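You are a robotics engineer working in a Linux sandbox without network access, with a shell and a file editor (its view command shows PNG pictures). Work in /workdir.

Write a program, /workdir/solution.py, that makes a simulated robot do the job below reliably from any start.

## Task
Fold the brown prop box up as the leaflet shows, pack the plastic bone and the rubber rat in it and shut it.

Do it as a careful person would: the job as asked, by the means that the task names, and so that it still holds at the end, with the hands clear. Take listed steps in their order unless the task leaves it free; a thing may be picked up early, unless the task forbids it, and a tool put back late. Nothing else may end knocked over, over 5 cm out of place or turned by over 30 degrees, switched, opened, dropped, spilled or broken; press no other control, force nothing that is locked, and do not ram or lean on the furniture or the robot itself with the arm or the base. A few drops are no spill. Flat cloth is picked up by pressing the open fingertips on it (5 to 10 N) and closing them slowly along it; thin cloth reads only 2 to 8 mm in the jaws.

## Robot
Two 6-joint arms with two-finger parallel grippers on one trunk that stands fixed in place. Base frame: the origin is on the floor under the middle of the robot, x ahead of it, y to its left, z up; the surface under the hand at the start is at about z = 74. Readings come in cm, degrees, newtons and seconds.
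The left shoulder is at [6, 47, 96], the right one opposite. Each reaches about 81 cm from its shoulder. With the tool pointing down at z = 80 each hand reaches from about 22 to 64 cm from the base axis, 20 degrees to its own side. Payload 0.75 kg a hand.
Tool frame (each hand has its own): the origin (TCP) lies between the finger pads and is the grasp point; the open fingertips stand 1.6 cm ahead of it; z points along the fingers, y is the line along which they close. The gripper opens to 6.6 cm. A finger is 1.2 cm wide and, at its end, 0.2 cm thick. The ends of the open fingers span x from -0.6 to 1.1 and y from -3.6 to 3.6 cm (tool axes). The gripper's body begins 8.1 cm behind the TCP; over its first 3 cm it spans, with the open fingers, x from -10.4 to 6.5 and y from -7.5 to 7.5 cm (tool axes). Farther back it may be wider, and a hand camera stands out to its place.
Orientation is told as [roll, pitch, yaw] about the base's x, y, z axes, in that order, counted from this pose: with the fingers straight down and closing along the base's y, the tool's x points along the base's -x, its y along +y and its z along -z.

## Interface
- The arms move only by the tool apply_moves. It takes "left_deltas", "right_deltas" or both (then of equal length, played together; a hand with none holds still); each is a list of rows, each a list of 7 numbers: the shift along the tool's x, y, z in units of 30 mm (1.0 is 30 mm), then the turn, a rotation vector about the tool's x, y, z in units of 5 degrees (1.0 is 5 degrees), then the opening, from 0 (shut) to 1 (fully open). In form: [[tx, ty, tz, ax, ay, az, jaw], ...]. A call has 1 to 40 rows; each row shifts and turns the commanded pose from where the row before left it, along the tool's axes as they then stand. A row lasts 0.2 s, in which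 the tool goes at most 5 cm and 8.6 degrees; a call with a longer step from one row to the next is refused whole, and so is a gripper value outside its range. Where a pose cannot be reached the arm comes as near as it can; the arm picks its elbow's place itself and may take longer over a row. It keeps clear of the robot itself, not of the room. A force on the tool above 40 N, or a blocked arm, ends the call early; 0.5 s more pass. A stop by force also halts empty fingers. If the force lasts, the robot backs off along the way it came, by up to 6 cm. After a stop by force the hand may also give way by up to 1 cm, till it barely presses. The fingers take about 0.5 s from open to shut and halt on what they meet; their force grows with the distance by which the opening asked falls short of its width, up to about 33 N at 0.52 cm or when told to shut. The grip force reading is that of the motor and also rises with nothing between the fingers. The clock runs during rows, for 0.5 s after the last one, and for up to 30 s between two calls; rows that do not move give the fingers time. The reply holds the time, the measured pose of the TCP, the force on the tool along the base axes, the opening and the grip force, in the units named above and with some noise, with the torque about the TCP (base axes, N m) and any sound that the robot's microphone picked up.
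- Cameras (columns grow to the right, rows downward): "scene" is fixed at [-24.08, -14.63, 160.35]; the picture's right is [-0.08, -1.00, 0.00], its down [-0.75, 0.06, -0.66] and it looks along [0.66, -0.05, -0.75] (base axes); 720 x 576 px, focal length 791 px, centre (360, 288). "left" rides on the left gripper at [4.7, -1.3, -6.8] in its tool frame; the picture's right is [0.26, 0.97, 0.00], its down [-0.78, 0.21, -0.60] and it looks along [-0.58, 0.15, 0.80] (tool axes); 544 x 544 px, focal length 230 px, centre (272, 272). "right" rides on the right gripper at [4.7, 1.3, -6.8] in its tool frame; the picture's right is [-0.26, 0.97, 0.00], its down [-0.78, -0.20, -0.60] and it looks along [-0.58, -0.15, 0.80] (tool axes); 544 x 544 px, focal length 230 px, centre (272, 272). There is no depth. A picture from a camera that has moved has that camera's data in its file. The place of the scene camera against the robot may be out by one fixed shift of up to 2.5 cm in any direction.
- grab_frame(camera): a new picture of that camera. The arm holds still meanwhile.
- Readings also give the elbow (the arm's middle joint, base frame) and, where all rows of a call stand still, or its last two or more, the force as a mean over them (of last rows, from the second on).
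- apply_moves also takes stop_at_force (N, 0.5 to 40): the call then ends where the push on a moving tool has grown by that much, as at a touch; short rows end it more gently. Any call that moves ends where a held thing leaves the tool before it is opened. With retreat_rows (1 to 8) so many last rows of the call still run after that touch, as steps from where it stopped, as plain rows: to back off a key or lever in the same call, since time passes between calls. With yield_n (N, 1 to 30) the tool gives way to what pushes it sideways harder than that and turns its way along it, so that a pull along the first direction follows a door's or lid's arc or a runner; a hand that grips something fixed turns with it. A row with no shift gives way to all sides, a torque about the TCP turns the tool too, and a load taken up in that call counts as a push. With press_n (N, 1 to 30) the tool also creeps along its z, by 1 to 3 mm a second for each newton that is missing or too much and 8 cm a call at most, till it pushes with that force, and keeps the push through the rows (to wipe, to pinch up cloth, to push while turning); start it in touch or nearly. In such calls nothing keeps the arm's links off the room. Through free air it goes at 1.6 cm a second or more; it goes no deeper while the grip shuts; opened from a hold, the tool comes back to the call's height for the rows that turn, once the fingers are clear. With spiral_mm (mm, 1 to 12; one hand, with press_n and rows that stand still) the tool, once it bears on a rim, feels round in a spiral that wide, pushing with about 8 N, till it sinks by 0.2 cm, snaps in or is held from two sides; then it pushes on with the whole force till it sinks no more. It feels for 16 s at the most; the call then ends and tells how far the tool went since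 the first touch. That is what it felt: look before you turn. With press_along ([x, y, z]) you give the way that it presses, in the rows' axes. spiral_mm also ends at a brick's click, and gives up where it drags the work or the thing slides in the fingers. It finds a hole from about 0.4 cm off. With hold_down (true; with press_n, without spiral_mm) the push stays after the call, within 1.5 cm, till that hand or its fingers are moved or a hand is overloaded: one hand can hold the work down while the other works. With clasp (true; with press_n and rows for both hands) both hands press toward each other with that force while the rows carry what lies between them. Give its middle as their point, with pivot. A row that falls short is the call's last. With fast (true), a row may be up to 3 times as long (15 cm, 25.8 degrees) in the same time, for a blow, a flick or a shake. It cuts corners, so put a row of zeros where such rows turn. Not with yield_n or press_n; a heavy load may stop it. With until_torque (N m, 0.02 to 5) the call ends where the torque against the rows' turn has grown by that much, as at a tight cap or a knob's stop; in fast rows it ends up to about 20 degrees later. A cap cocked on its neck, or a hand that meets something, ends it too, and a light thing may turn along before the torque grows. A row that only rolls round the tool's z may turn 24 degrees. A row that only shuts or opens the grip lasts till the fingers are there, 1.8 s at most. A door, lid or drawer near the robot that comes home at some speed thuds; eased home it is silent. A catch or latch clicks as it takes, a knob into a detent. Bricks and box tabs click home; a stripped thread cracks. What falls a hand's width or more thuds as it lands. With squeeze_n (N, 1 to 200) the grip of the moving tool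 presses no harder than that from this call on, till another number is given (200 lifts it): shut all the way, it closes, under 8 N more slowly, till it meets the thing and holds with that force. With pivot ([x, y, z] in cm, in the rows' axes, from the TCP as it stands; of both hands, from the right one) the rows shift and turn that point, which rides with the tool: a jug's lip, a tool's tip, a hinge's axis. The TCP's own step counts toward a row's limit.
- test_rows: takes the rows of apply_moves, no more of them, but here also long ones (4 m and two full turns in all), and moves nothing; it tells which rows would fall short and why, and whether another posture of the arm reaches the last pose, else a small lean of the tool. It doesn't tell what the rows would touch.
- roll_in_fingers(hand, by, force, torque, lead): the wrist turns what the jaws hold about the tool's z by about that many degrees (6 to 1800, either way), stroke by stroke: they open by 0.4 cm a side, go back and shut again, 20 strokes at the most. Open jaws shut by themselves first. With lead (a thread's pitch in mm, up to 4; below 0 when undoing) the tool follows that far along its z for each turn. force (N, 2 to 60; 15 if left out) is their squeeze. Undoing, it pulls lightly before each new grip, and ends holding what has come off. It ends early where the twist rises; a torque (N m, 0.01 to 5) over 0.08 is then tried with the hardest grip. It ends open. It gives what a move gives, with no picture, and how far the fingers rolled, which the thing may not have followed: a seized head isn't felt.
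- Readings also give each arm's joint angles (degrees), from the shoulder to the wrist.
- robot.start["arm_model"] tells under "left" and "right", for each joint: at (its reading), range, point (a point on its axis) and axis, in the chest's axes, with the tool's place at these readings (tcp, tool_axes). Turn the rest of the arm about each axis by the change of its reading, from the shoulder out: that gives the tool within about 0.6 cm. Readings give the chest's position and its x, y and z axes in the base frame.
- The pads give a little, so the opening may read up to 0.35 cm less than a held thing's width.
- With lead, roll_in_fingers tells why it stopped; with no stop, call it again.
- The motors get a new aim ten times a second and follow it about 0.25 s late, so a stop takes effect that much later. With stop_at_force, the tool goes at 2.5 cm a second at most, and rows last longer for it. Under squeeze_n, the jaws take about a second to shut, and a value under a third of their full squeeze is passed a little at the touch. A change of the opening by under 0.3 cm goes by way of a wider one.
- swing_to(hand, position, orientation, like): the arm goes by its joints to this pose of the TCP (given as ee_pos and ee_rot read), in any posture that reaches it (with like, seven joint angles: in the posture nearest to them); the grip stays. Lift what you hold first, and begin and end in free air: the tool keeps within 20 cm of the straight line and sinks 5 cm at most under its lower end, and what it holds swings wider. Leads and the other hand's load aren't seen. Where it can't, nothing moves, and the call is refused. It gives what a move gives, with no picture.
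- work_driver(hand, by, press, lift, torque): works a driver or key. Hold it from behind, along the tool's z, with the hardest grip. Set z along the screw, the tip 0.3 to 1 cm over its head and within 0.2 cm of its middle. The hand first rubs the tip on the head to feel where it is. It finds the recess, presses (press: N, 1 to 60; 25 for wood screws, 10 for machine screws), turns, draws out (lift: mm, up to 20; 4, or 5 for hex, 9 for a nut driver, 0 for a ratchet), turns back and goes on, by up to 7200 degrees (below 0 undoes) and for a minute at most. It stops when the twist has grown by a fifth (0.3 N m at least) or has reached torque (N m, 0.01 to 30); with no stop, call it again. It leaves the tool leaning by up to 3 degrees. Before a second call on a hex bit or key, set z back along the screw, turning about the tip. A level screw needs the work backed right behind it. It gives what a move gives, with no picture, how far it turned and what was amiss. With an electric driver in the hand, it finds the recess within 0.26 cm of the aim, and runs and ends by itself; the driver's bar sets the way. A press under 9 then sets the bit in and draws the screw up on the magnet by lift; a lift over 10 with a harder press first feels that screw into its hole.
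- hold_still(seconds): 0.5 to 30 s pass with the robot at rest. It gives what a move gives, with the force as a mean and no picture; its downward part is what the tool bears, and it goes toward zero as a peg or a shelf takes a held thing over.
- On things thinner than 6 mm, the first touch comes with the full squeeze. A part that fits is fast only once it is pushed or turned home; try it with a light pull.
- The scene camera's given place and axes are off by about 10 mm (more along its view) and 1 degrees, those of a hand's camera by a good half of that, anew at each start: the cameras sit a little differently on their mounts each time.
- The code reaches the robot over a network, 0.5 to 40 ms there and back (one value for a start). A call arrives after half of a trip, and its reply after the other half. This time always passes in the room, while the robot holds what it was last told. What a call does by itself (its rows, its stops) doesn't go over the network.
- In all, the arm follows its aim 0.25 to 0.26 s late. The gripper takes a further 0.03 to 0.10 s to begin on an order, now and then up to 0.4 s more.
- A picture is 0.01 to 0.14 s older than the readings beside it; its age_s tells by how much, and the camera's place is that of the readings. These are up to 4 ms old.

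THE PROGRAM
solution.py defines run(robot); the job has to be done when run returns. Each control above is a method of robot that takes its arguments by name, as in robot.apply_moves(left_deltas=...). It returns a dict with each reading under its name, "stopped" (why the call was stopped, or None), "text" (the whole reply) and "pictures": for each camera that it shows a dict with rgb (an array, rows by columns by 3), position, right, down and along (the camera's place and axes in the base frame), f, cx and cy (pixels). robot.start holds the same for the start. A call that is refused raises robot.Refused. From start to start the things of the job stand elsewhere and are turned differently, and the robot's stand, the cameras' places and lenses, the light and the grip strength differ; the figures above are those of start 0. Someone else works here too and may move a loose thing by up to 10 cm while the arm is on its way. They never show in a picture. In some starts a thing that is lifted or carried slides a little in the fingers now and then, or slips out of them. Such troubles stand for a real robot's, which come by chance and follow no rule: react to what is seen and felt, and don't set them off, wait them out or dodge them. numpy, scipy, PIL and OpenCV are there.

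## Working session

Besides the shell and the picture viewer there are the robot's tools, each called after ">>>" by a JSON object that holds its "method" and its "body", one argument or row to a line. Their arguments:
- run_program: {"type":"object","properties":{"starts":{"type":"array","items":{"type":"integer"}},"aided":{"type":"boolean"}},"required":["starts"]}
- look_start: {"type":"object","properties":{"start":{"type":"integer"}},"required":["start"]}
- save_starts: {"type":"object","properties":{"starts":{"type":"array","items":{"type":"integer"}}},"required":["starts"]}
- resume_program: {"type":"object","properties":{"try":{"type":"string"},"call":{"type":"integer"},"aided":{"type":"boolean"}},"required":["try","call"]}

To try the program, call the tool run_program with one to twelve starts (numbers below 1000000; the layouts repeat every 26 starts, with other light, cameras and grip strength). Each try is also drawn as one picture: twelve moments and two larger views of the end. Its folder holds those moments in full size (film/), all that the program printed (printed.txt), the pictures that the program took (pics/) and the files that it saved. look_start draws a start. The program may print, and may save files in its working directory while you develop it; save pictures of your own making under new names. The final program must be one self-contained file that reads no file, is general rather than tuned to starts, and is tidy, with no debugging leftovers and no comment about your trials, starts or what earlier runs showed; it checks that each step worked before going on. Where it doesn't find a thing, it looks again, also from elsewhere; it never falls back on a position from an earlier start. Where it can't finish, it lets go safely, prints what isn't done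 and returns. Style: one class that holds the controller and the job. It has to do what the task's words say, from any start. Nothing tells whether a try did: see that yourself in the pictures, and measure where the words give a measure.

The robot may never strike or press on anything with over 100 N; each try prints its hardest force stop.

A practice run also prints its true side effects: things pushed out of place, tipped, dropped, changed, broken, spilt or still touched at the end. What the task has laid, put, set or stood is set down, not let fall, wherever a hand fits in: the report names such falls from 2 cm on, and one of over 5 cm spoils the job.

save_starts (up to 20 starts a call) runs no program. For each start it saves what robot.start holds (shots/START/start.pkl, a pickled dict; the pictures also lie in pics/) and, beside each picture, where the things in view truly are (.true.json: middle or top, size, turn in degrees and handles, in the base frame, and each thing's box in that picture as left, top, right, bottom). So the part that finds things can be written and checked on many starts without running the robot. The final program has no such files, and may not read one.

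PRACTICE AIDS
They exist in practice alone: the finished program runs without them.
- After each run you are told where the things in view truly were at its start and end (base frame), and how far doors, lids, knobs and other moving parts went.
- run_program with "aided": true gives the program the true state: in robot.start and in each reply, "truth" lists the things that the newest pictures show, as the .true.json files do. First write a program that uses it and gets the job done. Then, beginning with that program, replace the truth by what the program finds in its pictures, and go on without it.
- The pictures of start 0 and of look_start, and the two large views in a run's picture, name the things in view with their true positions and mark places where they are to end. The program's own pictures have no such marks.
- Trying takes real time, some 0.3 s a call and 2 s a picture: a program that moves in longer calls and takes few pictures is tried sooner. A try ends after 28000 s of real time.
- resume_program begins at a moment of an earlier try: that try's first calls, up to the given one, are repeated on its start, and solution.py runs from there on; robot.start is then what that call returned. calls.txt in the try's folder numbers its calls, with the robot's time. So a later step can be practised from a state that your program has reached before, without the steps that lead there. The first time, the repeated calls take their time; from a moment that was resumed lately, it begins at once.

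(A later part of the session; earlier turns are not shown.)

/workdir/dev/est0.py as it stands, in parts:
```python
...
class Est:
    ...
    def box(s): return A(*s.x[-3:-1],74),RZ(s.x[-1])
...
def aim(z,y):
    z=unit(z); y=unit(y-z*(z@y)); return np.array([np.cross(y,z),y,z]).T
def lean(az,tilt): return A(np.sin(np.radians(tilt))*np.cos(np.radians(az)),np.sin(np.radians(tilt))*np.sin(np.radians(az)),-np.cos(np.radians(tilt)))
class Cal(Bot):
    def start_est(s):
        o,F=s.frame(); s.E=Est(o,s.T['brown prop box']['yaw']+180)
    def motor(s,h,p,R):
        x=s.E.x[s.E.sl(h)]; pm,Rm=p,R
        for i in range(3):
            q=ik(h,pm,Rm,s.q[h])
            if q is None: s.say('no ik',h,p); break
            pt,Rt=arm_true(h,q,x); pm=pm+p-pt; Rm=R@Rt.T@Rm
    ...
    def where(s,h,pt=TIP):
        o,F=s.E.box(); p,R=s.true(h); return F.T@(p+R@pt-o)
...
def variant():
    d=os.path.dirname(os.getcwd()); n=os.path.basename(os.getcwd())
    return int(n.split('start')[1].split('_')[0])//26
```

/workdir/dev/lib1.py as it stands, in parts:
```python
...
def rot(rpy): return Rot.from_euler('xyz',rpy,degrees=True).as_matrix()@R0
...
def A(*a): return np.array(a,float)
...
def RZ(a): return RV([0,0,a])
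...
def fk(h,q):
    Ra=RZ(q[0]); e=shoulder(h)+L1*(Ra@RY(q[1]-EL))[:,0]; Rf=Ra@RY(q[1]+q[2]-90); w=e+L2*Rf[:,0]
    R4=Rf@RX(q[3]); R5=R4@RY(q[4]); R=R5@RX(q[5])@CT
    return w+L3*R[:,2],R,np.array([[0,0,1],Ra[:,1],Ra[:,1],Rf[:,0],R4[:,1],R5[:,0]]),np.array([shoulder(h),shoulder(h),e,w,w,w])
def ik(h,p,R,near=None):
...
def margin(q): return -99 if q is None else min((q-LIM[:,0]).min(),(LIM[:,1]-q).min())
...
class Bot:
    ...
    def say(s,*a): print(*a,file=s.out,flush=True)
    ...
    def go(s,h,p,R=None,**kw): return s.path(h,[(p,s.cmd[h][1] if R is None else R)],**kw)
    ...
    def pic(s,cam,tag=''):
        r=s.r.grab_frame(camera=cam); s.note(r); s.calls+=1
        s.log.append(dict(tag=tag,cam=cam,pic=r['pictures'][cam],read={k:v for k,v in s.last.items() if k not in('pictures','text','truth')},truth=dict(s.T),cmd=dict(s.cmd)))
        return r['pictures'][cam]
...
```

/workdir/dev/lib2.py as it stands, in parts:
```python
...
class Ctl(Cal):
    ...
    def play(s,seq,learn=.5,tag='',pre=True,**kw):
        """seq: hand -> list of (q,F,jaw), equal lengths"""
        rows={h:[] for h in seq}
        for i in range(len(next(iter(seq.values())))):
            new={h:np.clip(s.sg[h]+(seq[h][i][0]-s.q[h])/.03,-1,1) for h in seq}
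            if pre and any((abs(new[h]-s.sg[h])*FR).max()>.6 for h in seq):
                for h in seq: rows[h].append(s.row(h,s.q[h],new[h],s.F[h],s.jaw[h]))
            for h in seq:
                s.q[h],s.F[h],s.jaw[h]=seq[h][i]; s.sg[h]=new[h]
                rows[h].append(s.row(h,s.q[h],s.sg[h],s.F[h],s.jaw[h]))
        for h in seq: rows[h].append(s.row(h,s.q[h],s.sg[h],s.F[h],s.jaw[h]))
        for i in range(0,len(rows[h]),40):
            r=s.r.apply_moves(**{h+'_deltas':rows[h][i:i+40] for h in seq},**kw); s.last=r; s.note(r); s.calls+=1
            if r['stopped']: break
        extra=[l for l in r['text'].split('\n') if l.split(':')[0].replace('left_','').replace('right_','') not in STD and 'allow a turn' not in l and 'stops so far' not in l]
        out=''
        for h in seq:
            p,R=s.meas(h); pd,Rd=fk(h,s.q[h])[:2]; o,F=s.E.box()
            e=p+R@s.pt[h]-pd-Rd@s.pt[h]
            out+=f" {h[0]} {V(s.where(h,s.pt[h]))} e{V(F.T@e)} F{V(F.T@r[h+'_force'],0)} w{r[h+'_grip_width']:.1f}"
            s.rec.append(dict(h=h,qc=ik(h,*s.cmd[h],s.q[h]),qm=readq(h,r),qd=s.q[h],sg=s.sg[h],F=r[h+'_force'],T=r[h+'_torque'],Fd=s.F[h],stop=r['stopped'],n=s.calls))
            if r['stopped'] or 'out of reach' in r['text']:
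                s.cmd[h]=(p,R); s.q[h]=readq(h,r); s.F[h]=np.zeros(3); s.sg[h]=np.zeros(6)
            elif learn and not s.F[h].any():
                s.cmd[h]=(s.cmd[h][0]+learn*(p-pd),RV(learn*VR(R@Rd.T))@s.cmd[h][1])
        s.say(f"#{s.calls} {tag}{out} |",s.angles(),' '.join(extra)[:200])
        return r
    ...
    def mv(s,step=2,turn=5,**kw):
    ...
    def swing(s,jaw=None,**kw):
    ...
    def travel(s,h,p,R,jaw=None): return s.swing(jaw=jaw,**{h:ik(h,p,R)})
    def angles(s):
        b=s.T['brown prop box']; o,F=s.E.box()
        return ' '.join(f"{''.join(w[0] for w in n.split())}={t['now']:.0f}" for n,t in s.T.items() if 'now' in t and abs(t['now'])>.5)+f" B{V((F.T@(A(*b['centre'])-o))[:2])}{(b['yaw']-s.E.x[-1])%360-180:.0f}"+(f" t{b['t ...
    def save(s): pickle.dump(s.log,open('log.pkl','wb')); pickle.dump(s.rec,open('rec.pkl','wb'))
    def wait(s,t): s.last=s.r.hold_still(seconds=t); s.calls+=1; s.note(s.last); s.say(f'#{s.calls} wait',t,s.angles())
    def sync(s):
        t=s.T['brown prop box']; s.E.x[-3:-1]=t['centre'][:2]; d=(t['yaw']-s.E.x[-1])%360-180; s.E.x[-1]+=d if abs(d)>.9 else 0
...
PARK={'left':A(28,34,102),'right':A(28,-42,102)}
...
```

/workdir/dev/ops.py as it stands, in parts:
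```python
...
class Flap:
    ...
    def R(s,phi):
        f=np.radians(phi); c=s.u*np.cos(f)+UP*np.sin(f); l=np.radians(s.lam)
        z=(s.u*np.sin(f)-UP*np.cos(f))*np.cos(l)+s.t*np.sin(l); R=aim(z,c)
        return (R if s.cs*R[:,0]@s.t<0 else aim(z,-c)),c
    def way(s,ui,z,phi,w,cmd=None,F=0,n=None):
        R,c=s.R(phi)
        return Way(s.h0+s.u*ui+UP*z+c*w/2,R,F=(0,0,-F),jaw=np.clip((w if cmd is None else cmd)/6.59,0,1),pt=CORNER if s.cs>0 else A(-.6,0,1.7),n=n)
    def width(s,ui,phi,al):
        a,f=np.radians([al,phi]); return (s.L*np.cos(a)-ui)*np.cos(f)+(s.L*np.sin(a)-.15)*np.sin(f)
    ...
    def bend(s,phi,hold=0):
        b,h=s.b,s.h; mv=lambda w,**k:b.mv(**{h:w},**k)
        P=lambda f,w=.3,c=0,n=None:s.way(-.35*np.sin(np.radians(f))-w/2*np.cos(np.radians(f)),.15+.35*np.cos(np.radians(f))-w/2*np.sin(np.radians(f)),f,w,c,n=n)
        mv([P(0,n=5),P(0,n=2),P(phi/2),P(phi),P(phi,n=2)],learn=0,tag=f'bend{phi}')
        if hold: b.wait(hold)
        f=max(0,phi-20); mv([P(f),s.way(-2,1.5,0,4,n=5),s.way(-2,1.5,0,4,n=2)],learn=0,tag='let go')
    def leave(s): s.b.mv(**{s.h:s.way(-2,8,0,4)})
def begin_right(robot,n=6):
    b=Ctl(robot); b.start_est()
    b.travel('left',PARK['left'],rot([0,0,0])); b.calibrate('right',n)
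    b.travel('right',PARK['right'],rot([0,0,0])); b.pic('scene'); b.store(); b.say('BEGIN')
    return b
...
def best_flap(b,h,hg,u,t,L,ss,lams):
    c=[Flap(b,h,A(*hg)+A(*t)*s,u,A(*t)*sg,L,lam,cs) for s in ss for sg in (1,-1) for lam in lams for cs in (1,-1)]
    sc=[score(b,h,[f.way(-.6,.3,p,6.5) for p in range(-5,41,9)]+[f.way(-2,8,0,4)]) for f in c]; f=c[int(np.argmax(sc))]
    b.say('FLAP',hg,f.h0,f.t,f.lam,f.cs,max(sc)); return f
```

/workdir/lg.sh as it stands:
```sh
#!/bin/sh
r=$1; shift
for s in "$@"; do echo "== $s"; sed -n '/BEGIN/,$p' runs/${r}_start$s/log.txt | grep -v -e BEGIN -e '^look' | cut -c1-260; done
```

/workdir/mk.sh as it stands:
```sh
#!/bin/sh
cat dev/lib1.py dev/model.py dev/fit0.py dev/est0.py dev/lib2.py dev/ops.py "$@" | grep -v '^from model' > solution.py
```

```bash
cd /workdir; python3 - <<'E'
s=open('dev/lib2.py').read()
s=s.replace("""        s.say(f"#{s.calls} {tag}{out} |",s.angles(),' '.join(extra)[:200])""","""        if tag!='-' or extra: s.say(f"#{s.calls} {tag}{out} |",s.angles(),' '.join(extra)[:120])""")
s=s.replace("def angles(s):","def ang(s,n): return s.T[n]['now']\n    def wd(s,h): return s.last[h+'_grip_width']\n    def shift(s):\n        o,F=s.E.box(); return F.T@(A(*s.T['brown prop box']['centre'])-o)\n    def angles(s):")
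open('dev/lib2.py','w').write(s)
E
cat > dev/e10.py <<'E'
def scan(f,name,sq,F=10,ui=-.6):
    b,h=f.b,f.h; mv=lambda w,**k:b.mv(**{h:w},**{'tag':'-',**k}); w0=f.L-ui; W=min(6.55,w0+1.1); out=''; res={}
    b.swing(**{h:f.way(ui,7,0,W)},tag='-')
    for p0 in (1,-.5,-2,-3.5,-5,-6.5):
        b.sync(); mv(f.way(ui,1.5,p0,W)); mv([f.way(ui,.3,p0,W,F=3,n=3),f.way(ui,.3,p0,W,F=F,n=2)])
        z=b.where(h,b.pt[h])[2]
        mv([f.way(ui,.3,p0,w0,w0-.7,F,n=1),f.way(ui,.3,p0,w0,w0-.7,F,n=3)],squeeze_n=sq,step=9); w=b.wd(h); sh=b.shift()@f.u
        mv([f.way(ui,.3,p0+4,w0,w0-.7,F,n=2),f.way(ui,.3,p0+12,w0,w0-.7,F,n=2)]); a=b.ang(name); res[p0]=a
        out+=f' [{p0} z{z:.2f} w{w-w0:.1f} s{sh:.1f} a{a:.0f}]'
        mv([f.way(ui,.3,p0+12,W,F=F,n=1),f.way(ui,.3,p0+12,W,F=F,n=1),f.way(ui,1.5,p0+12,W,n=3)])
    b.say(name,out,'rest',b.ang(name)); return res
def raise_(f,name,p0,sq,F=10,ui=-.6,top=42):
    b,h=f.b,f.h; mv=lambda w,**k:b.mv(**{h:w},**{'tag':'-',**k})
    for k in range(5):
        b.sync(); al=b.ang(name)
        if al>46: break
        if al>6: p0=0
        w0=f.width(ui,p0,al); W=min(6.55,w0+1.1)
        mv(f.way(ui,1.5,p0,W)); mv([f.way(ui,.3,p0,W,F=3,n=3),f.way(ui,.3,p0,W,F=F,n=2)])
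        mv([f.way(ui,.3,p0,w0,w0-.9,F,n=1),f.way(ui,.3,p0,w0,w0-.9,F,n=3)],squeeze_n=sq)
        mv([f.way(ui,.3,p0+4,w0,w0-.9,F,n=2),f.way(ui,.3,top,w0,w0-.9,F)]); a=b.ang(name); w=b.wd(h)
        mv([f.way(ui,.3,top,W,F=F,n=1),f.way(ui,.3,top,W,F=F,n=1),f.way(ui,1.5,top,W,n=3)]); b.say('stroke',al,a,w,'->',b.ang(name))
    else: return False
    b.sync(); W=f.width(ui,0,al)+1.2
    mv(f.way(ui,1.5,0,W)); mv([f.way(ui,.3,0,W,F=3,n=3),f.way(ui,.3,0,W,F=6,n=2)])
    mv([f.way(-.15,.4,0,.3,0,n=5),f.way(-.15,.5,0,.3,0,n=3)],squeeze_n=12,tag='pinch'); return True
def run(robot):
    b=begin_right(robot); v=variant(); lam,sq=[(15,6),(30,6),(42,6),(30,12)][v]
    for name,a in [('left side',((8.15,0),(1,0),(0,1),4.9,(-4,0))),('right side',((-8.15,0),(-1,0),(0,1),4.9,(-3,0))),('lid flap',((0,-29.84),(0,-1),(1,0),4.11,(0,))),('left lid wing',((7.7,-23.5),(1,0),(0,1),3.98,(0,)))]:
        try:
            f=best_flap(b,'right',*a,(lam,)); res=scan(f,name,sq); p0=max(res,key=res.get)
            if res[p0]>7 and name!='left lid wing' and raise_(f,name,p0,sq):
                for phi,hold in [[(0,0),(0,20),(20,0),(20,0),(35,0)],[(10,0),(20,0),(20,10),(30,0)],[(22,0),(40,0)],[(22,0),(22,0)]][v]: f.bend(phi,hold)
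            f.leave(); b.sync()
        except RuntimeError as e: b.say(e); b.go('right',b.cmd['right'][0]+[0,0,8])
    b.travel('right',PARK['right'],rot([0,0,0])); b.pic('scene'); b.wait(30); b.wait(30); b.save()
E
./mk.sh dev/e10.py; for s in 18 44 70 96; do python3 fake.py $s 60 | grep -e FLAP -e reach -e OUT -e Error; done
```

```text
Traceback (most recent call last):
  File "/workdir/fake.py", line 25, in <module>
    g['run'](R()); print(''.join(open('log.txt').readlines()[-int(sys.argv[2]):]))
    ~~~~~~~~^^^^^
  File "solution.py", line 475, in run
    f=best_flap(b,'right',*a,(lam,)); res=scan(f,name,sq); p0=max(res,key=res.get)
                                          ~~~~^^^^^^^^^^^
  File "solution.py", line 452, in scan
    mv([f.way(ui,.3,p0+4,w0,w0-.7,F,n=2),f.way(ui,.3,p0+12,w0,w0-.7,F,n=2)]); a=b.ang(name); res[p0]=a
                                                                                ~~~~~^^^^^^
  File "solution.py", line 367, in ang
    def ang(s,n): return s.T[n]['now']
                         ~~~^^^
KeyError: 'lid flap'
Traceback (most recent call last):
  File "/workdir/fake.py", line 25, in <module>
    g['run'](R()); print(''.join(open('log.txt').readlines()[-int(sys.argv[2]):]))
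    ~~~~~~~~^^^^^
  File "solution.py", line 475, in run
    f=best_flap(b,'right',*a,(lam,)); res=scan(f,name,sq); p0=max(res,key=res.get)
                                          ~~~~^^^^^^^^^^^
  File "solution.py", line 452, in scan
    mv([f.way(ui,.3,p0+4,w0,w0-.7,F,n=2),f.way(ui,.3,p0+12,w0,w0-.7,F,n=2)]); a=b.ang(name); res[p0]=a
                                                                                ~~~~~^^^^^^
  File "solution.py", line 367, in ang
    def ang(s,n): return s.T[n]['now']
                         ~~~^^^
KeyError: 'lid flap'
Traceback (most recent call last):
  File "/workdir/fake.py", line 25, in <module>
    g['run'](R()); print(''.join(open('log.txt').readlines()[-int(sys.argv[2]):]))
    ~~~~~~~~^^^^^
  File "solution.py", line 475, in run
    f=best_flap(b,'right',*a,(lam,)); res=scan(f,name,sq); p0=max(res,key=res.get)
                                          ~~~~^^^^^^^^^^^
  File "solution.py", line 452, in scan
    mv([f.way(ui,.3,p0+4,w0,w0-.7,F,n=2),f.way(ui,.3,p0+12,w0,w0-.7,F,n=2)]); a=b.ang(name); res[p0]=a
                                                                                ~~~~~^^^^^^
  File "solution.py", line 367, in ang
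    def ang(s,n): return s.T[n]['now']
                         ~~~^^^
KeyError: 'lid flap'
Traceback (most recent call last):
  File "/workdir/fake.py", line 25, in <module>
    g['run'](R()); print(''.join(open('log.txt').readlines()[-int(sys.argv[2]):]))
    ~~~~~~~~^^^^^
  File "solution.py", line 475, in run
    f=best_flap(b,'right',*a,(lam,)); res=scan(f,name,sq); p0=max(res,key=res.get)
                                          ~~~~^^^^^^^^^^^
  File "solution.py", line 452, in scan
    mv([f.way(ui,.3,p0+4,w0,w0-.7,F,n=2),f.way(ui,.3,p0+12,w0,w0-.7,F,n=2)]); a=b.ang(name); res[p0]=a
                                                                                ~~~~~^^^^^^
  File "solution.py", line 367, in ang
    def ang(s,n): return s.T[n]['now']
                         ~~~^^^
KeyError: 'lid flap'
```

```bash
cd /workdir; sed -i "s/def ang(s,n): return s.T\[n\]\['now'\]/def ang(s,n): return s.T.get(n,{'now':0})['now']/" dev/lib2.py; sed -i "s/b.swing(\*\*{h:f.way(ui,7,0,W)},tag='-')/b.swing(**{h:f.way(ui,7,0,W)},tag='-'); b.pic(h)/" dev/e10.py; ./mk.sh dev/e10.py; for s in 18 44 70 96; do python3 fake.py $s 60 | grep -e FLAP -e reach -e OUT -e Error; done
```

```text
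FLAP (8.15, 0) [8.15 0.   0.  ] [0. 1. 0.] 15 1 9.281418046345266
FLAP (-8.15, 0) [-8.15  0.    0.  ] [0. 1. 0.] 15 1 12.55259614518939
FLAP (0, -29.84) [  0.   -29.84   0.  ] [-1. -0.  0.] 15 -1 31.258511586781225
FLAP (7.7, -23.5) [  7.7 -23.5   0. ] [-0. -1.  0.] 15 -1 23.258961632585937
FLAP (8.15, 0) [8.15 0.   0.  ] [0. 1. 0.] 30 1 -26.973263560001357
FLAP (-8.15, 0) [-8.15  0.    0.  ] [0. 1. 0.] 30 1 -5.4445332854067825
FLAP (0, -29.84) [  0.   -29.84   0.  ] [-1. -0.  0.] 30 -1 24.62287558915648
FLAP (7.7, -23.5) [  7.7 -23.5   0. ] [-0. -1.  0.] 30 -1 19.86515283453552
FLAP (8.15, 0) [8.15 0.   0.  ] [0. 1. 0.] 42 -1 -60.34888949876449
FLAP (-8.15, 0) [-8.15 -3.    0.  ] [0. 1. 0.] 42 -1 8.75689609897168
FLAP (0, -29.84) [  0.   -29.84   0.  ] [-1. -0.  0.] 42 -1 18.690467632326175
FLAP (7.7, -23.5) [  7.7 -23.5   0. ] [0. 1. 0.] 42 -1 22.292244797351714
FLAP (8.15, 0) [8.15 0.   0.  ] [0. 1. 0.] 30 1 -26.973263560001357
FLAP (-8.15, 0) [-8.15  0.    0.  ] [0. 1. 0.] 30 1 -5.4445332854067825
FLAP (0, -29.84) [  0.   -29.84   0.  ] [-1. -0.  0.] 30 -1 24.62287558915648
FLAP (7.7, -23.5) [  7.7 -23.5   0. ] [-0. -1.  0.] 30 -1 19.86515283453552
```

```bash
cd /workdir; for s in 15 41 67 ; do python3 fake.py $s 60 | grep -e FLAP -e reach -e OUT -e Error; done
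```

```text
FLAP (8.15, 0) [ 8.15 -4.    0.  ] [-0. -1.  0.] 15 -1 17.818812263365444
FLAP (-8.15, 0) [-8.15 -3.    0.  ] [-0. -1.  0.] 15 -1 25.09425914761158
FLAP (0, -29.84) [  0.   -29.84   0.  ] [-1. -0.  0.] 15 -1 33.493074359445586
FLAP (7.7, -23.5) [  7.7 -23.5   0. ] [-0. -1.  0.] 15 -1 11.440924055757392
FLAP (8.15, 0) [ 8.15 -4.    0.  ] [-0. -1.  0.] 30 -1 8.264665216484168
FLAP (-8.15, 0) [-8.15 -3.    0.  ] [-0. -1.  0.] 30 -1 18.571313001191754
FLAP (0, -29.84) [  0.   -29.84   0.  ] [-1. -0.  0.] 30 -1 29.644217660046877
FLAP (7.7, -23.5) [  7.7 -23.5   0. ] [-0. -1.  0.] 30 -1 27.895330170066387
FLAP (8.15, 0) [ 8.15 -4.    0.  ] [0. 1. 0.] 42 -1 17.14034643131626
FLAP (-8.15, 0) [-8.15 -3.    0.  ] [0. 1. 0.] 42 -1 19.085633009078407
FLAP (0, -29.84) [  0.   -29.84   0.  ] [-1. -0.  0.] 42 -1 23.040795130177116
FLAP (7.7, -23.5) [  7.7 -23.5   0. ] [0. 1. 0.] 42 -1 28.669433665793264
```

>>> {"method": "run_program", "body": {
  "starts": [15,41,67,93],
  "aided": true
}}

```text
start 15: the program ran to its end; ended at 333 s after 176 calls; force stops 1, the hardest at 40 N; side effects: none; picture: runs/013_start15/film.png
truly, at the start (base frame, cm): brown prop box middle [40.5, -20.6, 74.1], turned 171.0 degrees; plastic bone middle [35.2, 7.5, 75.2], turned -18.0 degrees; brown prop box inside top [40.4, -20.7, 74.3], turned 171.0 degrees; rubber rat middle [54.8, 8.9, 75.3], turned -136.0 degrees; brown prop box right side middle [30.0, -18.8, 74.1], turned to 0.0 degrees (shut 90.0, open 0.0); brown prop box right front ear middle [31.8, -7.7, 74.1], turned to -0.0 degrees (shut 90.0, open 0.0); brown prop box front wall middle [42.3, -9.6, 74.1], turned to -0.0 degrees (shut 90.0, open 0.0); brown prop box wall top middle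 [42.7, -6.8, 74.1], turned to -0.0 degrees (shut 90.0, open 0.0); brown prop box right back ear middle [28.2, -29.8, 74.1], turned to 0.0 degrees (shut 90.0, open 0.0); brown prop box inner wall middle [43.2, -4.1, 74.1], turned to 0.0 degrees (shut 90.0, open 0.0); brown prop box back wall middle [38.6, -31.5, 74.1], turned to -0.0 degrees (shut 90.0, open 0.0); brown prop box left side middle [50.9, -22.3, 74.1], turned to 0.0 degrees (shut 90.0, open 0.0); brown prop box left front ear middle [52.8, -11.2, 74.1], turned to -0.0 degrees (shut 90.0, open 0.0); brown prop box left back ear middle [49.1, -33.2, 74.1], turned to 0.0 degrees (shut 90.0, open 0.0); brown prop box right lid wing middle [27.4, -40.8, 74.1], turned to 0.0 degrees (shut 90.0, open 0.0); brown prop box lid middle [36.9, -42.0, 74.1], turned to 0.0 degrees (shut 90.0, open 0.0)
truly, at the end (base frame, cm): brown prop box middle [35.2, -18.1, 74.2], turned 161.0 degrees; plastic bone middle [35.2, 7.5, 75.2], turned -18.0 degrees; brown prop box inside top [35.1, -18.2, 74.3], turned 161.0 degrees; rubber rat middle [54.8, 8.9, 75.3], turned -136.0 degrees; brown prop box lid middle [28.0, -38.6, 74.1], turned to 0.0 degrees (shut 90.0, open 0.0); brown prop box lid flap middle [24.6, -48.1, 74.2], turned to 1.0 degrees (shut 90.0, open 0.0); brown prop box left lid wing middle [36.9, -42.0, 74.2], turned to 0.9 degrees (shut 90.0, open 0.0); brown prop box right lid wing middle [18.8, -35.7, 74.2], turned to 0.5 degrees (shut 90.0, open 0.0); brown prop box back wall middle [31.5, -28.6, 74.2], turned to -0.0 degrees (shut 90.0, open 0.0); brown prop box left back ear middle [41.5, -32.0, 74.2], turned to 0.3 degrees (shut 90.0, open 0.0); brown prop box right back ear middle [21.5, -25.0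, 74.2], turned to 0.4 degrees (shut 90.0, open 0.0); brown prop box left side middle [45.2, -21.6, 74.2], turned to 0.8 degrees (shut 90.0, open 0.0); brown prop box right side middle [25.1, -14.6, 74.2], turned to 0.1 degrees (shut 90.0, open 0.0)
truly, parts that move: brown prop box right side turns from 90 (shut) to 0 (open) degrees: 0 at the start, 0 to 12.8 on the way, 0.1 at the end; brown prop box right front ear turns from 90 (shut) to 0 (open) degrees: -0 at the start, -0 to 0.5 on the way, 0.4 at the end; brown prop box front wall turns from 90 (shut) to 0 (open) degrees: -0 at the start, -0 to 0.5 on the way, 0.1 at the end; brown prop box wall top turns from 90 (shut) to 0 (open) degrees: -0 at the start, -0.1 to -0 on the way, -0 at the end; brown prop box right back ear turns from 90 (shut) to 0 (open) degrees: 0 at the start, 0 to 0.5 on the way, 0.4 at the end; brown prop box inner wall turns from 90 (shut) to 0 (open) degrees: 0 at the start, 0 to 0 on the way, -0 at the end; brown prop box back wall turns from 90 (shut) to 0 (open) degrees: -0 at the start, -0.2 to 0.2 on the way, -0 at the end; brown prop box left side turns from 90 (shut) to 0 (open) degrees: 0 at the start, 0 to 1.4 on the way, 0.8 at the end

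start 41: the program ran to its end; ended at 313 s after 151 calls; force stops 0; side effects: none; picture: runs/013_start41/film.png
truly, at the start (base frame, cm): brown prop box middle [40.5, -20.6, 74.1], turned 171.0 degrees; plastic bone middle [35.2, 7.5, 75.2], turned -18.0 degrees; brown prop box inside top [40.4, -20.7, 74.3], turned 171.0 degrees; rubber rat middle [54.8, 8.9, 75.3], turned -136.0 degrees; brown prop box left back ear middle [49.1, -33.2, 74.1], turned to 0.0 degrees (shut 90.0, open 0.0); brown prop box back wall middle [38.6, -31.5, 74.1], turned to -0.0 degrees (shut 90.0, open 0.0); brown prop box left side middle [50.9, -22.3, 74.1], turned to 0.0 degrees (shut 90.0, open 0.0); brown prop box left lid wing middle [46.3, -43.9, 74.1], turned to 0.0 degrees (shut 90.0, open 0.0); brown prop box lid middle [36.9, -42.0, 74.1], turned to 0.0 degrees (shut 90.0, open 0.0); brown prop box right back ear middle [28.2, -29.8, 74.1], turned to 0.0 degrees (shut 90.0, open 0.0); brown prop box right side middle [30.0, -18.8, 74.1], turned to 0.0 degrees (shut 90.0, open 0.0); brown prop box left front ear middle [52.8, -11.2, 74.1], turned to -0.0 degrees (shut 90.0, open 0.0); brown prop box right lid wing middle [27.4, -40.8, 74.1], turned to 0.0 degrees (shut 90.0, open 0.0); brown prop box front wall middle [42.3, -9.6, 74.1], turned to -0.0 degrees (shut 90.0, open 0.0); brown prop box lid flap middle [35.3, -52.0, 74.1], turned to 0.0 degrees (shut 90.0, open 0.0); brown prop box wall top middle [42.7, -6.8, 74.1], turned to -0.0 degrees (shut 90.0, open 0.0)
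truly, at the end (base frame, cm): brown prop box middle [34.9, -17.8, 74.2], turned 165.0 degrees; brown prop box inside top [34.8, -18.0, 74.3], turned 165.0 degrees; rubber rat middle [54.8, 8.9, 75.3], turned -136.0 degrees; brown prop box lid middle [29.4, -38.9, 74.1], turned to 0.0 degrees (shut 90.0, open 0.0); brown prop box lid flap middle [26.8, -48.7, 74.2], turned to 0.9 degrees (shut 90.0, open 0.0); brown prop box right lid wing middle [20.0, -36.7, 74.2], turned to 0.7 degrees (shut 90.0, open 0.0); brown prop box left lid wing middle [38.6, -41.6, 74.2], turned to 1.4 degrees (shut 90.0, open 0.0); brown prop box back wall middle [32.1, -28.6, 74.2], turned to -0.1 degrees (shut 90.0, open 0.0); brown prop box right back ear middle [21.8, -25.9, 74.2], turned to 0.3 degrees (shut 90.0, open 0.0); brown prop box left back ear middle [42.3, -31.2, 74.2], turned to 0.2 degrees (shut 90.0, open 0.0); brown prop box right side middle [24.6, -15.1, 74.2], turned to 0.5 degrees (shut 90.0, open 0.0); brown prop box left side middle [45.1, -20.5, 74.2], turned to 0.9 degrees (shut 90.0, open 0.0)
truly, parts that move: brown prop box left back ear turns from 90 (shut) to 0 (open) degrees: 0 at the start, 0 to 0.2 on the way, 0.2 at the end; brown prop box back wall turns from 90 (shut) to 0 (open) degrees: -0 at the start, -0.2 to 0.1 on the way, -0.1 at the end; brown prop box left side turns from 90 (shut) to 0 (open) degrees: 0 at the start, 0 to 1.4 on the way, 0.9 at the end; brown prop box left lid wing turns from 90 (shut) to 0 (open) degrees: 0 at the start, 0 to 1.4 on the way, 1.4 at the end; brown prop box lid turns from 90 (shut) to 0 (open) degrees: 0 at the start, -0.1 to 0.1 on the way, 0 at the end; brown prop box right back ear turns from 90 (shut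) to 0 (open) degrees: 0 at the start, 0 to 0.4 on the way, 0.3 at the end; brown prop box right side turns from 90 (shut) to 0 (open) degrees: 0 at the start, 0 to 1.2 on the way, 0.5 at the end; brown prop box left front ear turns from 90 (shut) to 0 (open) degrees: -0 at the start, -0 to -0 on the way, 0 at the end

start 67: the program ran to its end; ended at 383 s after 176 calls; force stops 0; side effects: none; picture: runs/013_start67/film.png
truly, at the start (base frame, cm): brown prop box middle [40.5, -20.6, 74.1], turned 171.0 degrees; plastic bone middle [35.2, 7.5, 75.2], turned -18.0 degrees; brown prop box inside top [40.4, -20.7, 74.3], turned 171.0 degrees; rubber rat middle [54.8, 8.9, 75.3], turned -136.0 degrees; brown prop box right side middle [30.0, -18.8, 74.1], turned to 0.0 degrees (shut 90.0, open 0.0); brown prop box back wall middle [38.6, -31.5, 74.1], turned to -0.0 degrees (shut 90.0, open 0.0); brown prop box right back ear middle [28.2, -29.8, 74.1], turned to 0.0 degrees (shut 90.0, open 0.0); brown prop box front wall middle [42.3, -9.6, 74.1], turned to -0.0 degrees (shut 90.0, open 0.0); brown prop box right front ear middle [31.8, -7.7, 74.1], turned to -0.0 degrees (shut 90.0, open 0.0); brown prop box left side middle [50.9, -22.3, 74.1], turned to 0.0 degrees (shut 90.0, open 0.0); brown prop box wall top middle [42.7, -6.8, 74.1], turned to -0.0 degrees (shut 90.0, open 0.0); brown prop box left back ear middle [49.1, -33.2, 74.1], turned to 0.0 degrees (shut 90.0, open 0.0); brown prop box inner wall middle [43.2, -4.1, 74.1], turned to 0.0 degrees (shut 90.0, open 0.0); brown prop box left front ear middle [52.8, -11.2, 74.1], turned to -0.0 degrees (shut 90.0, open 0.0); brown prop box lid middle [36.9, -42.0, 74.1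], turned to 0.0 degrees (shut 90.0, open 0.0); brown prop box right lid wing middle [27.4, -40.8, 74.1], turned to 0.0 degrees (shut 90.0, open 0.0)
truly, at the end (base frame, cm): brown prop box middle [37.7, -15.8, 74.2], turned 160.0 degrees; plastic bone middle [35.2, 7.5, 75.2], turned -18.0 degrees; brown prop box inside top [37.6, -16.0, 74.3], turned 160.0 degrees; rubber rat middle [54.8, 8.9, 75.3], turned -136.0 degrees; brown prop box lid flap middle [26.7, -45.8, 74.2], turned to 0.3 degrees (shut 90.0, open 0.0); brown prop box lid middle [30.2, -36.2, 74.1], turned to 0.2 degrees (shut 90.0, open 0.0); brown prop box right lid wing middle [21.1, -33.3, 74.2], turned to 0.4 degrees (shut 90.0, open 0.0); brown prop box left lid wing middle [39.1, -39.9, 74.2], turned to 1.3 degrees (shut 90.0, open 0.0); brown prop box back wall middle [33.8, -26.3, 74.2], turned to -0.2 degrees (shut 90.0, open 0.0); brown prop box right back ear middle [23.9, -22.6, 74.2], turned to 0.2 degrees (shut 90.0, open 0.0); brown prop box left back ear middle [43.8, -29.9, 74.2], turned to 0.1 degrees (shut 90.0, open 0.0); brown prop box right side middle [27.7, -12.2, 74.2], turned to 0.9 degrees (shut 90.0, open 0.0); brown prop box left side middle [47.6, -19.5, 74.2], turned to 0.8 degrees (shut 90.0, open 0.0)
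truly, parts that move: brown prop box right side turns from 90 (shut) to 0 (open) degrees: 0 at the start, 0 to 11.4 on the way, 0.9 at the end; brown prop box back wall turns from 90 (shut) to 0 (open) degrees: -0 at the start, -0.2 to 0.1 on the way, -0.2 at the end; brown prop box right back ear turns from 90 (shut) to 0 (open) degrees: 0 at the start, 0 to 0.2 on the way, 0.2 at the end; brown prop box front wall turns from 90 (shut) to 0 (open) degrees: -0 at the start, -0 to 0.6 on the way, 0.1 at the end; brown prop box right front ear turns from 90 (shut) to 0 (open) degrees: -0 at the start, -0 to 0.6 on the way, 0.5 at the end; brown prop box left side turns from 90 (shut) to 0 (open) degrees: 0 at the start, 0 to 1.3 on the way, 0.8 at the end; brown prop box wall top turns from 90 (shut) to 0 (open) degrees: -0 at the start, -0.1 to -0 on the way, -0 at the end; brown prop box left back ear turns from 90 (shut) to 0 (open) degrees: 0 at the start, 0 to 0.2 on the way, 0.1 at the end

start 93: the program ran to its end; ended at 298 s after 151 calls; force stops 1, the hardest at 40 N; side effects: none; picture: runs/013_start93/film.png
truly, at the start (base frame, cm): brown prop box middle [40.5, -20.6, 74.1], turned 171.0 degrees; plastic bone middle [35.2, 7.5, 75.2], turned -18.0 degrees; brown prop box inside top [40.4, -20.7, 74.3], turned 171.0 degrees; rubber rat middle [54.8, 8.9, 75.3], turned -136.0 degrees; brown prop box back wall middle [38.6, -31.5, 74.1], turned to -0.0 degrees (shut 90.0, open 0.0); brown prop box left side middle [50.9, -22.3, 74.1], turned to 0.0 degrees (shut 90.0, open 0.0); brown prop box right side middle [30.0, -18.8, 74.1], turned to 0.0 degrees (shut 90.0, open 0.0); brown prop box left back ear middle [49.1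, -33.2, 74.1], turned to 0.0 degrees (shut 90.0, open 0.0); brown prop box front wall middle [42.3, -9.6, 74.1], turned to -0.0 degrees (shut 90.0, open 0.0); brown prop box right back ear middle [28.2, -29.8, 74.1], turned to 0.0 degrees (shut 90.0, open 0.0); brown prop box inner wall middle [43.2, -4.1, 74.1], turned to 0.0 degrees (shut 90.0, open 0.0); brown prop box wall top middle [42.7, -6.8, 74.1], turned to -0.0 degrees (shut 90.0, open 0.0); brown prop box right front ear middle [31.8, -7.7, 74.1], turned to -0.0 degrees (shut 90.0, open 0.0); brown prop box left front ear middle [52.8, -11.2, 74.1], turned to -0.0 degrees (shut 90.0, open 0.0); brown prop box lid middle [36.9, -42.0, 74.1], turned to 0.0 degrees (shut 90.0, open 0.0); brown prop box left lid wing middle [46.3, -43.9, 74.1], turned to 0.0 degrees (shut 90.0, open 0.0)
truly, at the end (base frame, cm): brown prop box middle [32.2, -17.9, 74.2], turned 163.0 degrees; plastic bone middle [35.2, 7.5, 75.2], turned -18.0 degrees; brown prop box inside top [32.2, -18.0, 74.3], turned 163.0 degrees; rubber rat middle [54.8, 8.9, 75.3], turned -136.0 degrees; brown prop box lid middle [25.8, -38.6, 74.1], turned to 0.0 degrees (shut 90.0, open 0.0); brown prop box left lid wing middle [34.9, -41.8, 74.2], turned to 0.9 degrees (shut 90.0, open 0.0); brown prop box lid flap middle [22.9, -48.3, 74.2], turned to 0.8 degrees (shut 90.0, open 0.0); brown prop box right lid wing middle [16.6, -36.1, 74.1], turned to -0.0 degrees (shut 90.0, open 0.0); brown prop box back wall middle [28.9, -28.5, 74.2], turned to -0.0 degrees (shut 90.0, open 0.0); brown prop box left back ear middle [39.1, -31.6, 74.2], turned to 0.2 degrees (shut 90.0, open 0.0); brown prop box right back ear middle [18.8, -25.3, 74.2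], turned to 0.2 degrees (shut 90.0, open 0.0); brown prop box inner wall middle [37.1, -1.9, 74.2], turned to -0.0 degrees (shut 90.0, open 0.0); brown prop box wall top middle [36.3, -4.6, 74.2], turned to 0.0 degrees (shut 90.0, open 0.0); brown prop box left side middle [42.4, -21.0, 74.2], turned to 1.0 degrees (shut 90.0, open 0.0); brown prop box right front ear middle [25.4, -4.0, 74.2], turned to 0.1 degrees (shut 90.0, open 0.0); brown prop box right side middle [22.1, -14.8, 74.2], turned to 0.0 degrees (shut 90.0, open 0.0)
truly, parts that move: brown prop box back wall turns from 90 (shut) to 0 (open) degrees: -0 at the start, -0.1 to 0.1 on the way, -0 at the end; brown prop box left side turns from 90 (shut) to 0 (open) degrees: 0 at the start, 0 to 1.4 on the way, 1 at the end; brown prop box right side turns from 90 (shut) to 0 (open) degrees: 0 at the start, 0 to 0 on the way, 0 at the end; brown prop box left back ear turns from 90 (shut) to 0 (open) degrees: 0 at the start, 0 to 0.2 on the way, 0.2 at the end; brown prop box front wall turns from 90 (shut) to 0 (open) degrees: -0 at the start, -0 to 0.4 on the way, 0 at the end; brown prop box right back ear turns from 90 (shut) to 0 (open) degrees: 0 at the start, 0 to 0.3 on the way, 0.2 at the end; brown prop box inner wall turns from 90 (shut) to 0 (open) degrees: 0 at the start, 0 to 0 on the way, -0 at the end; brown prop box wall top turns from 90 (shut) to 0 (open) degrees: -0 at the start, -0 to -0 on the way, 0 at the end
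```

```bash
cd /workdir; ./lg.sh 013 15 41 67 93 | grep -v -e FLAP -e '^#' | cut -c1-250
```

```text
== 15
left side  [1 z0.06 w-0.7 s0.3 a0] [-0.5 z-0.01 w-0.5 s-0.2 a0] [-2 z-0.06 w-0.5 s-0.3 a1] [-3.5 z-0.04 w-0.6 s-0.2 a1] [-5 z0.03 w-0.7 s-0.3 a1] [-6.5 z0.13 w-0.6 s0.0 a1] rest 1.3
right side  [1 z0.63 w-0.7 s0.1 a0] [-0.5 z0.89 w-0.5 s0.1 a0] [-2 z0.99 w-0.5 s0.0 a13] [-3.5 z1.19 w-0.1 s0.0 a0] [-5 z0.78 w1.1 s0.0 a0] [-6.5 z1.22 w1.0 s0.0 a0] rest 0.1
stroke 0.1 0.1 4.93 -> 0.1
stroke 0.1 0.1 4.93 -> 0.1
stroke 0.1 0.1 4.74 -> 0.1
stroke 0.1 0.1 4.93 -> 0.1
stroke 0.1 0.1 4.74 -> 0.1
lid flap  [1 z0.14 w-0.6 s0.1 a0] [-0.5 z0.05 w-0.5 s0.0 a0] [-2 z0.02 w-0.6 s-0.0 a0] [-3.5 z0.03 w-0.6 s0.0 a1] [-5 z0.10 w-0.6 s0.0 a1] [-6.5 z0.17 w-0.6 s0.0 a1] rest 1.1
left lid wing  [1 z0.15 w-0.8 s0.1 a0] [-0.5 z0.08 w-0.5 s-0.2 a0] [-2 z0.00 w-0.7 s-0.2 a1] [-3.5 z0.01 w-0.7 s-0.2 a1] [-5 z0.13 w-0.6 s-0.2 a1] [-6.5 z0.16 w-0.5 s-0.1 a1] rest 0.9
== 41
left side  [1 z0.07 w-0.2 s-0.1 a0] [-0.5 z-0.03 w-0.5 s-0.4 a0] [-2 z-0.08 w-0.5 s-0.3 a1] [-3.5 z-0.09 w-0.7 s-0.6 a1] [-5 z-0.02 w-0.5 s-0.3 a1] [-6.5 z0.07 w-0.7 s-0.3 a1] rest 1.3
right side  [1 z0.09 w-0.6 s0.2 a0] [-0.5 z0.77 w1.0 s0.0 a0] [-2 z1.51 w-0.4 s0.1 a1] [-3.5 z1.46 w-0.1 s0.0 a1] [-5 z1.05 w1.1 s0.0 a1] [-6.5 z1.64 w0.5 s0.0 a1] rest 0.6
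lid flap  [1 z0.10 w-0.2 s0.0 a0] [-0.5 z0.05 w-0.5 s0.1 a0] [-2 z-0.03 w-0.2 s-0.0 a0] [-3.5 z-0.00 w-0.6 s0.0 a1] [-5 z0.08 w-0.6 s0.0 a1] [-6.5 z0.16 w-0.5 s0.0 a1] rest 0.9
left lid wing  [1 z0.09 w-0.4 s0.1 a0] [-0.5 z0.01 w-0.5 s-0.0 a0] [-2 z-0.03 w-0.7 s-0.2 a1] [-3.5 z-0.06 w-0.6 s-0.2 a1] [-5 z0.01 w-0.5 s-0.1 a1] [-6.5 z0.10 w-0.5 s0.0 a1] rest 1.4
== 67
left side  [1 z-0.02 w-0.7 s0.3 a0] [-0.5 z-0.10 w-0.5 s-0.3 a0] [-2 z-0.18 w-0.5 s-0.2 a1] [-3.5 z-0.14 w-0.6 s-0.2 a0] [-5 z-0.07 w-0.5 s-0.1 a0] [-6.5 z0.02 w-0.6 s0.0 a1] rest 1.2
right side  [1 z0.02 w-0.5 s0.1 a0] [-0.5 z-0.07 w-0.3 s0.1 a1] [-2 z-0.16 w-0.4 s0.0 a11] [-3.5 z-0.27 w0.3 s0.1 a0] [-5 z-0.33 w0.6 s0.1 a0] [-6.5 z-0.40 w0.8 s0.0 a0] rest 0.2
stroke 0.2 0.2 4.53 -> 0.3
stroke 0.3 0.1 4.47 -> 0.2
stroke 0.2 0.1 4.5 -> 0.1
stroke 0.1 0.1 4.5 -> 0.4
stroke 0.4 0.3 4.86 -> 0.9
lid flap  [1 z0.01 w-0.2 s0.0 a0] [-0.5 z-0.08 w-0.3 s0.1 a1] [-2 z-0.12 w-0.3 s0.1 a1] [-3.5 z-0.10 w-0.5 s0.1 a1] [-5 z-0.02 w-0.6 s0.0 a1] [-6.5 z0.02 w-0.6 s0.0 a0] rest 0.3
left lid wing  [1 z0.03 w-0.6 s0.0 a0] [-0.5 z-0.07 w-0.5 s0.0 a0] [-2 z-0.12 w-0.6 s-0.2 a1] [-3.5 z-0.12 w-0.5 s-0.2 a2] [-5 z-0.06 w-0.7 s-0.1 a1] [-6.5 z0.00 w-0.6 s0.0 a1] rest 1.3
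== 93
left side  [1 z-0.06 w-0.7 s0.0 a0] [-0.5 z-0.18 w-0.7 s-0.4 a0] [-2 z-0.25 w-0.7 s-0.4 a1] [-3.5 z-0.21 w-0.7 s-0.5 a1] [-5 z-0.13 w-0.7 s-0.3 a1] [-6.5 z-0.05 w-0.6 s-0.1 a1] rest 1.3
right side  [1 z1.93 w1.0 s0.0 a0] [-0.5 z1.86 w1.1 s0.0 a0] [-2 z1.95 w1.1 s0.0 a0] [-3.5 z1.93 w1.1 s0.0 a0] [-5 z1.96 w1.0 s0.0 a0] [-6.5 z1.96 w1.0 s0.0 a0] rest 0.0
lid flap  [1 z-0.05 w-0.7 s0.1 a0] [-0.5 z-0.08 w-0.7 s-0.2 a0] [-2 z-0.17 w-0.6 s-0.0 a0] [-3.5 z-0.18 w-0.7 s-0.1 a0] [-5 z-0.10 w-0.7 s-0.2 a0] [-6.5 z-0.03 w-0.7 s0.0 a1] rest 0.8
left lid wing  [1 z-0.03 w-0.7 s0.1 a0] [-0.5 z-0.09 w-0.6 s-0.1 a0] [-2 z-0.19 w-0.7 s-0.2 a1] [-3.5 z-0.18 w-0.6 s-0.1 a1] [-5 z-0.12 w-0.7 s-0.2 a1] [-6.5 z-0.05 w-0.7 s-0.1 a1] rest 0.9
```

```bash
cd /workdir; cat > t10.py <<'E'
exec(open('dev/lib1.py').read()); exec(open('dev/model.py').read())
src=open('dev/est0.py').read(); exec(src[src.index('def aim'):src.index('class Cal')])
def sc(h,o,F,e,az,tilt,sy):
    d=lean(az,90); R=F@aim(lean(az,tilt),-d*sy); m=[]
    for br in (0,1):
        q=ik(h,o+F@A(*e,0)-R@A(.25,3.3*sy,1.7),R)
        if q is None: return '   --   '
        if br: q=q*[1,1,1,1,-1,1]+[0,0,0,180,0,180]; q=(q+180)%360-180
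        m.append((min(margin(q),abs(q[4])-10,q[2]-20),br))
    w=fk(h,q)[3][3]
    return f'{max(m)[0]:4.0f}{"+-"[max(m)[1]]}x{w[0]:2.0f}'
for bx,by,ya in [(42,-12,-15),(44,-6,0),(42,-10,-35)]:
    o=A(bx,by,74); F=RZ(ya); print('BOX',bx,by,ya)
    for name,e,az in [('far',(13.05,0),180),('near',(-13.05,0),0)]:
        for h in ('right','left'):
            for tilt in (35,55):
                print(name,h,tilt,' | '.join(f'{psi}:'+max([sc(h,o,F,e,az+psi,tilt,sy) for sy in (1,-1)],key=lambda s:-99 if '--' in s else int(s[:4])) for psi in (-60,-45,-30,0,30,45,60)))
E
python3 t10.py
```

```text
BOX 42 -12 -15
far right 35 -60:  12-x57 | -45:   5-x59 | -30:  -9+x61 | 0:   --    | 30:   --    | 45:   --    | 60:   --   
far right 55 -60:   8+x58 | -45:  -4-x62 | -30:   --    | 0:   --    | 30:   --    | 45:   --    | 60:   --   
far left 35 -60:   --    | -45:   --    | -30:   --    | 0:   --    | 30:   --    | 45:   --    | 60:   --   
far left 55 -60:   --    | -45:   --    | -30:   --    | 0:   --    | 30:   --    | 45:   --    | 60:   --   
near right 35 -60:  19+x27 | -45:  22-x25 | -30:  26-x22 | 0:  32+x20 | 30:  20+x20 | 45:  10+x21 | 60:   0-x22
near right 55 -60:   3+x25 | -45:   9+x22 | -30:  15+x18 | 0:  26+x14 | 30:  33+x14 | 45:  32-x16 | 60:  30-x18
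near left 35 -60:  10-x27 | -45:  10+x25 | -30:  17-x23 | 0:  14-x20 | 30:  -1-x20 | 45:   --    | 60:   --   
near left 55 -60:   8-x26 | -45:   8-x21 | -30:  16-x18 | 0:  14-x14 | 30: -11-x14 | 45:   --    | 60:   --   
BOX 44 -6 0
far right 35 -60:   --    | -45:   --    | -30:   --    | 0:   --    | 30:   --    | 45:   --    | 60:   --   
far right 55 -60:   --    | -45:   --    | -30:   --    | 0:   --    | 30:   --    | 45:   --    | 60:   --   
far left 35 -60:   --    | -45:   --    | -30:   --    | 0:   --    | 30:   --    | 45:   --    | 60:   --   
far left 55 -60:   --    | -45:   --    | -30:   --    | 0:   --    | 30:   --    | 45:   --    | 60:   --   
near right 35 -60:  17-x26 | -45:  21-x24 | -30:  25-x22 | 0:  32-x21 | 30:  11+x22 | 45:   0+x24 | 60:  -9-x26
near right 55 -60:   2+x23 | -45:  10-x20 | -30:  17-x17 | 0:  27-x15 | 30:  29-x17 | 45:  26-x20 | 60:  25-x23
near left 35 -60:   6+x26 | -45:  13-x24 | -30:  21-x23 | 0:  13-x21 | 30:  -3-x22 | 45:   --    | 60:   --   
near left 55 -60:  10-x23 | -45:  16-x20 | -30:  22-x17 | 0:  11-x15 | 30:   --    | 45:   --    | 60:   --   
BOX 42 -10 -35
far right 35 -60:  23-x52 | -45:  19-x54 | -30:  14+x57 | 0:  -0-x61 | 30:   --    | 45:   --    | 60:   --   
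far right 55 -60:  21-x51 | -45:  15-x55 | -30:   7-x59 | 0:   --    | 30:   --    | 45:   --    | 60:   --   
far left 35 -60:   --    | -45:   --    | -30:   --    | 0:   --    | 30:   --    | 45:   --    | 60:   --   
far left 55 -60:   --    | -45:   --    | -30:   --    | 0:   --    | 30:   --    | 45:   --    | 60:   --   
near right 35 -60:  -4+x32 | -45:   2+x29 | -30:   8+x27 | 0:  18-x23 | 30:  26-x22 | 45:  29+x22 | 60:  18+x22
near right 55 -60:   --    | -45:   --    | -30:   --    | 0:   8-x18 | 30:  21-x16 | 45:  26-x16 | 60:  30-x17
near left 35 -60:  19+x32 | -45:   8-x30 | -30:   1+x27 | 0:  16+x23 | 30:  21-x22 | 45:  17-x22 | 60:  11-x22
near left 55 -60:  26+x33 | -45:  17-x29 | -30:  14-x25 | 0:  23-x18 | 30:  18-x16 | 45:  12-x16 | 60:   3-x17
```

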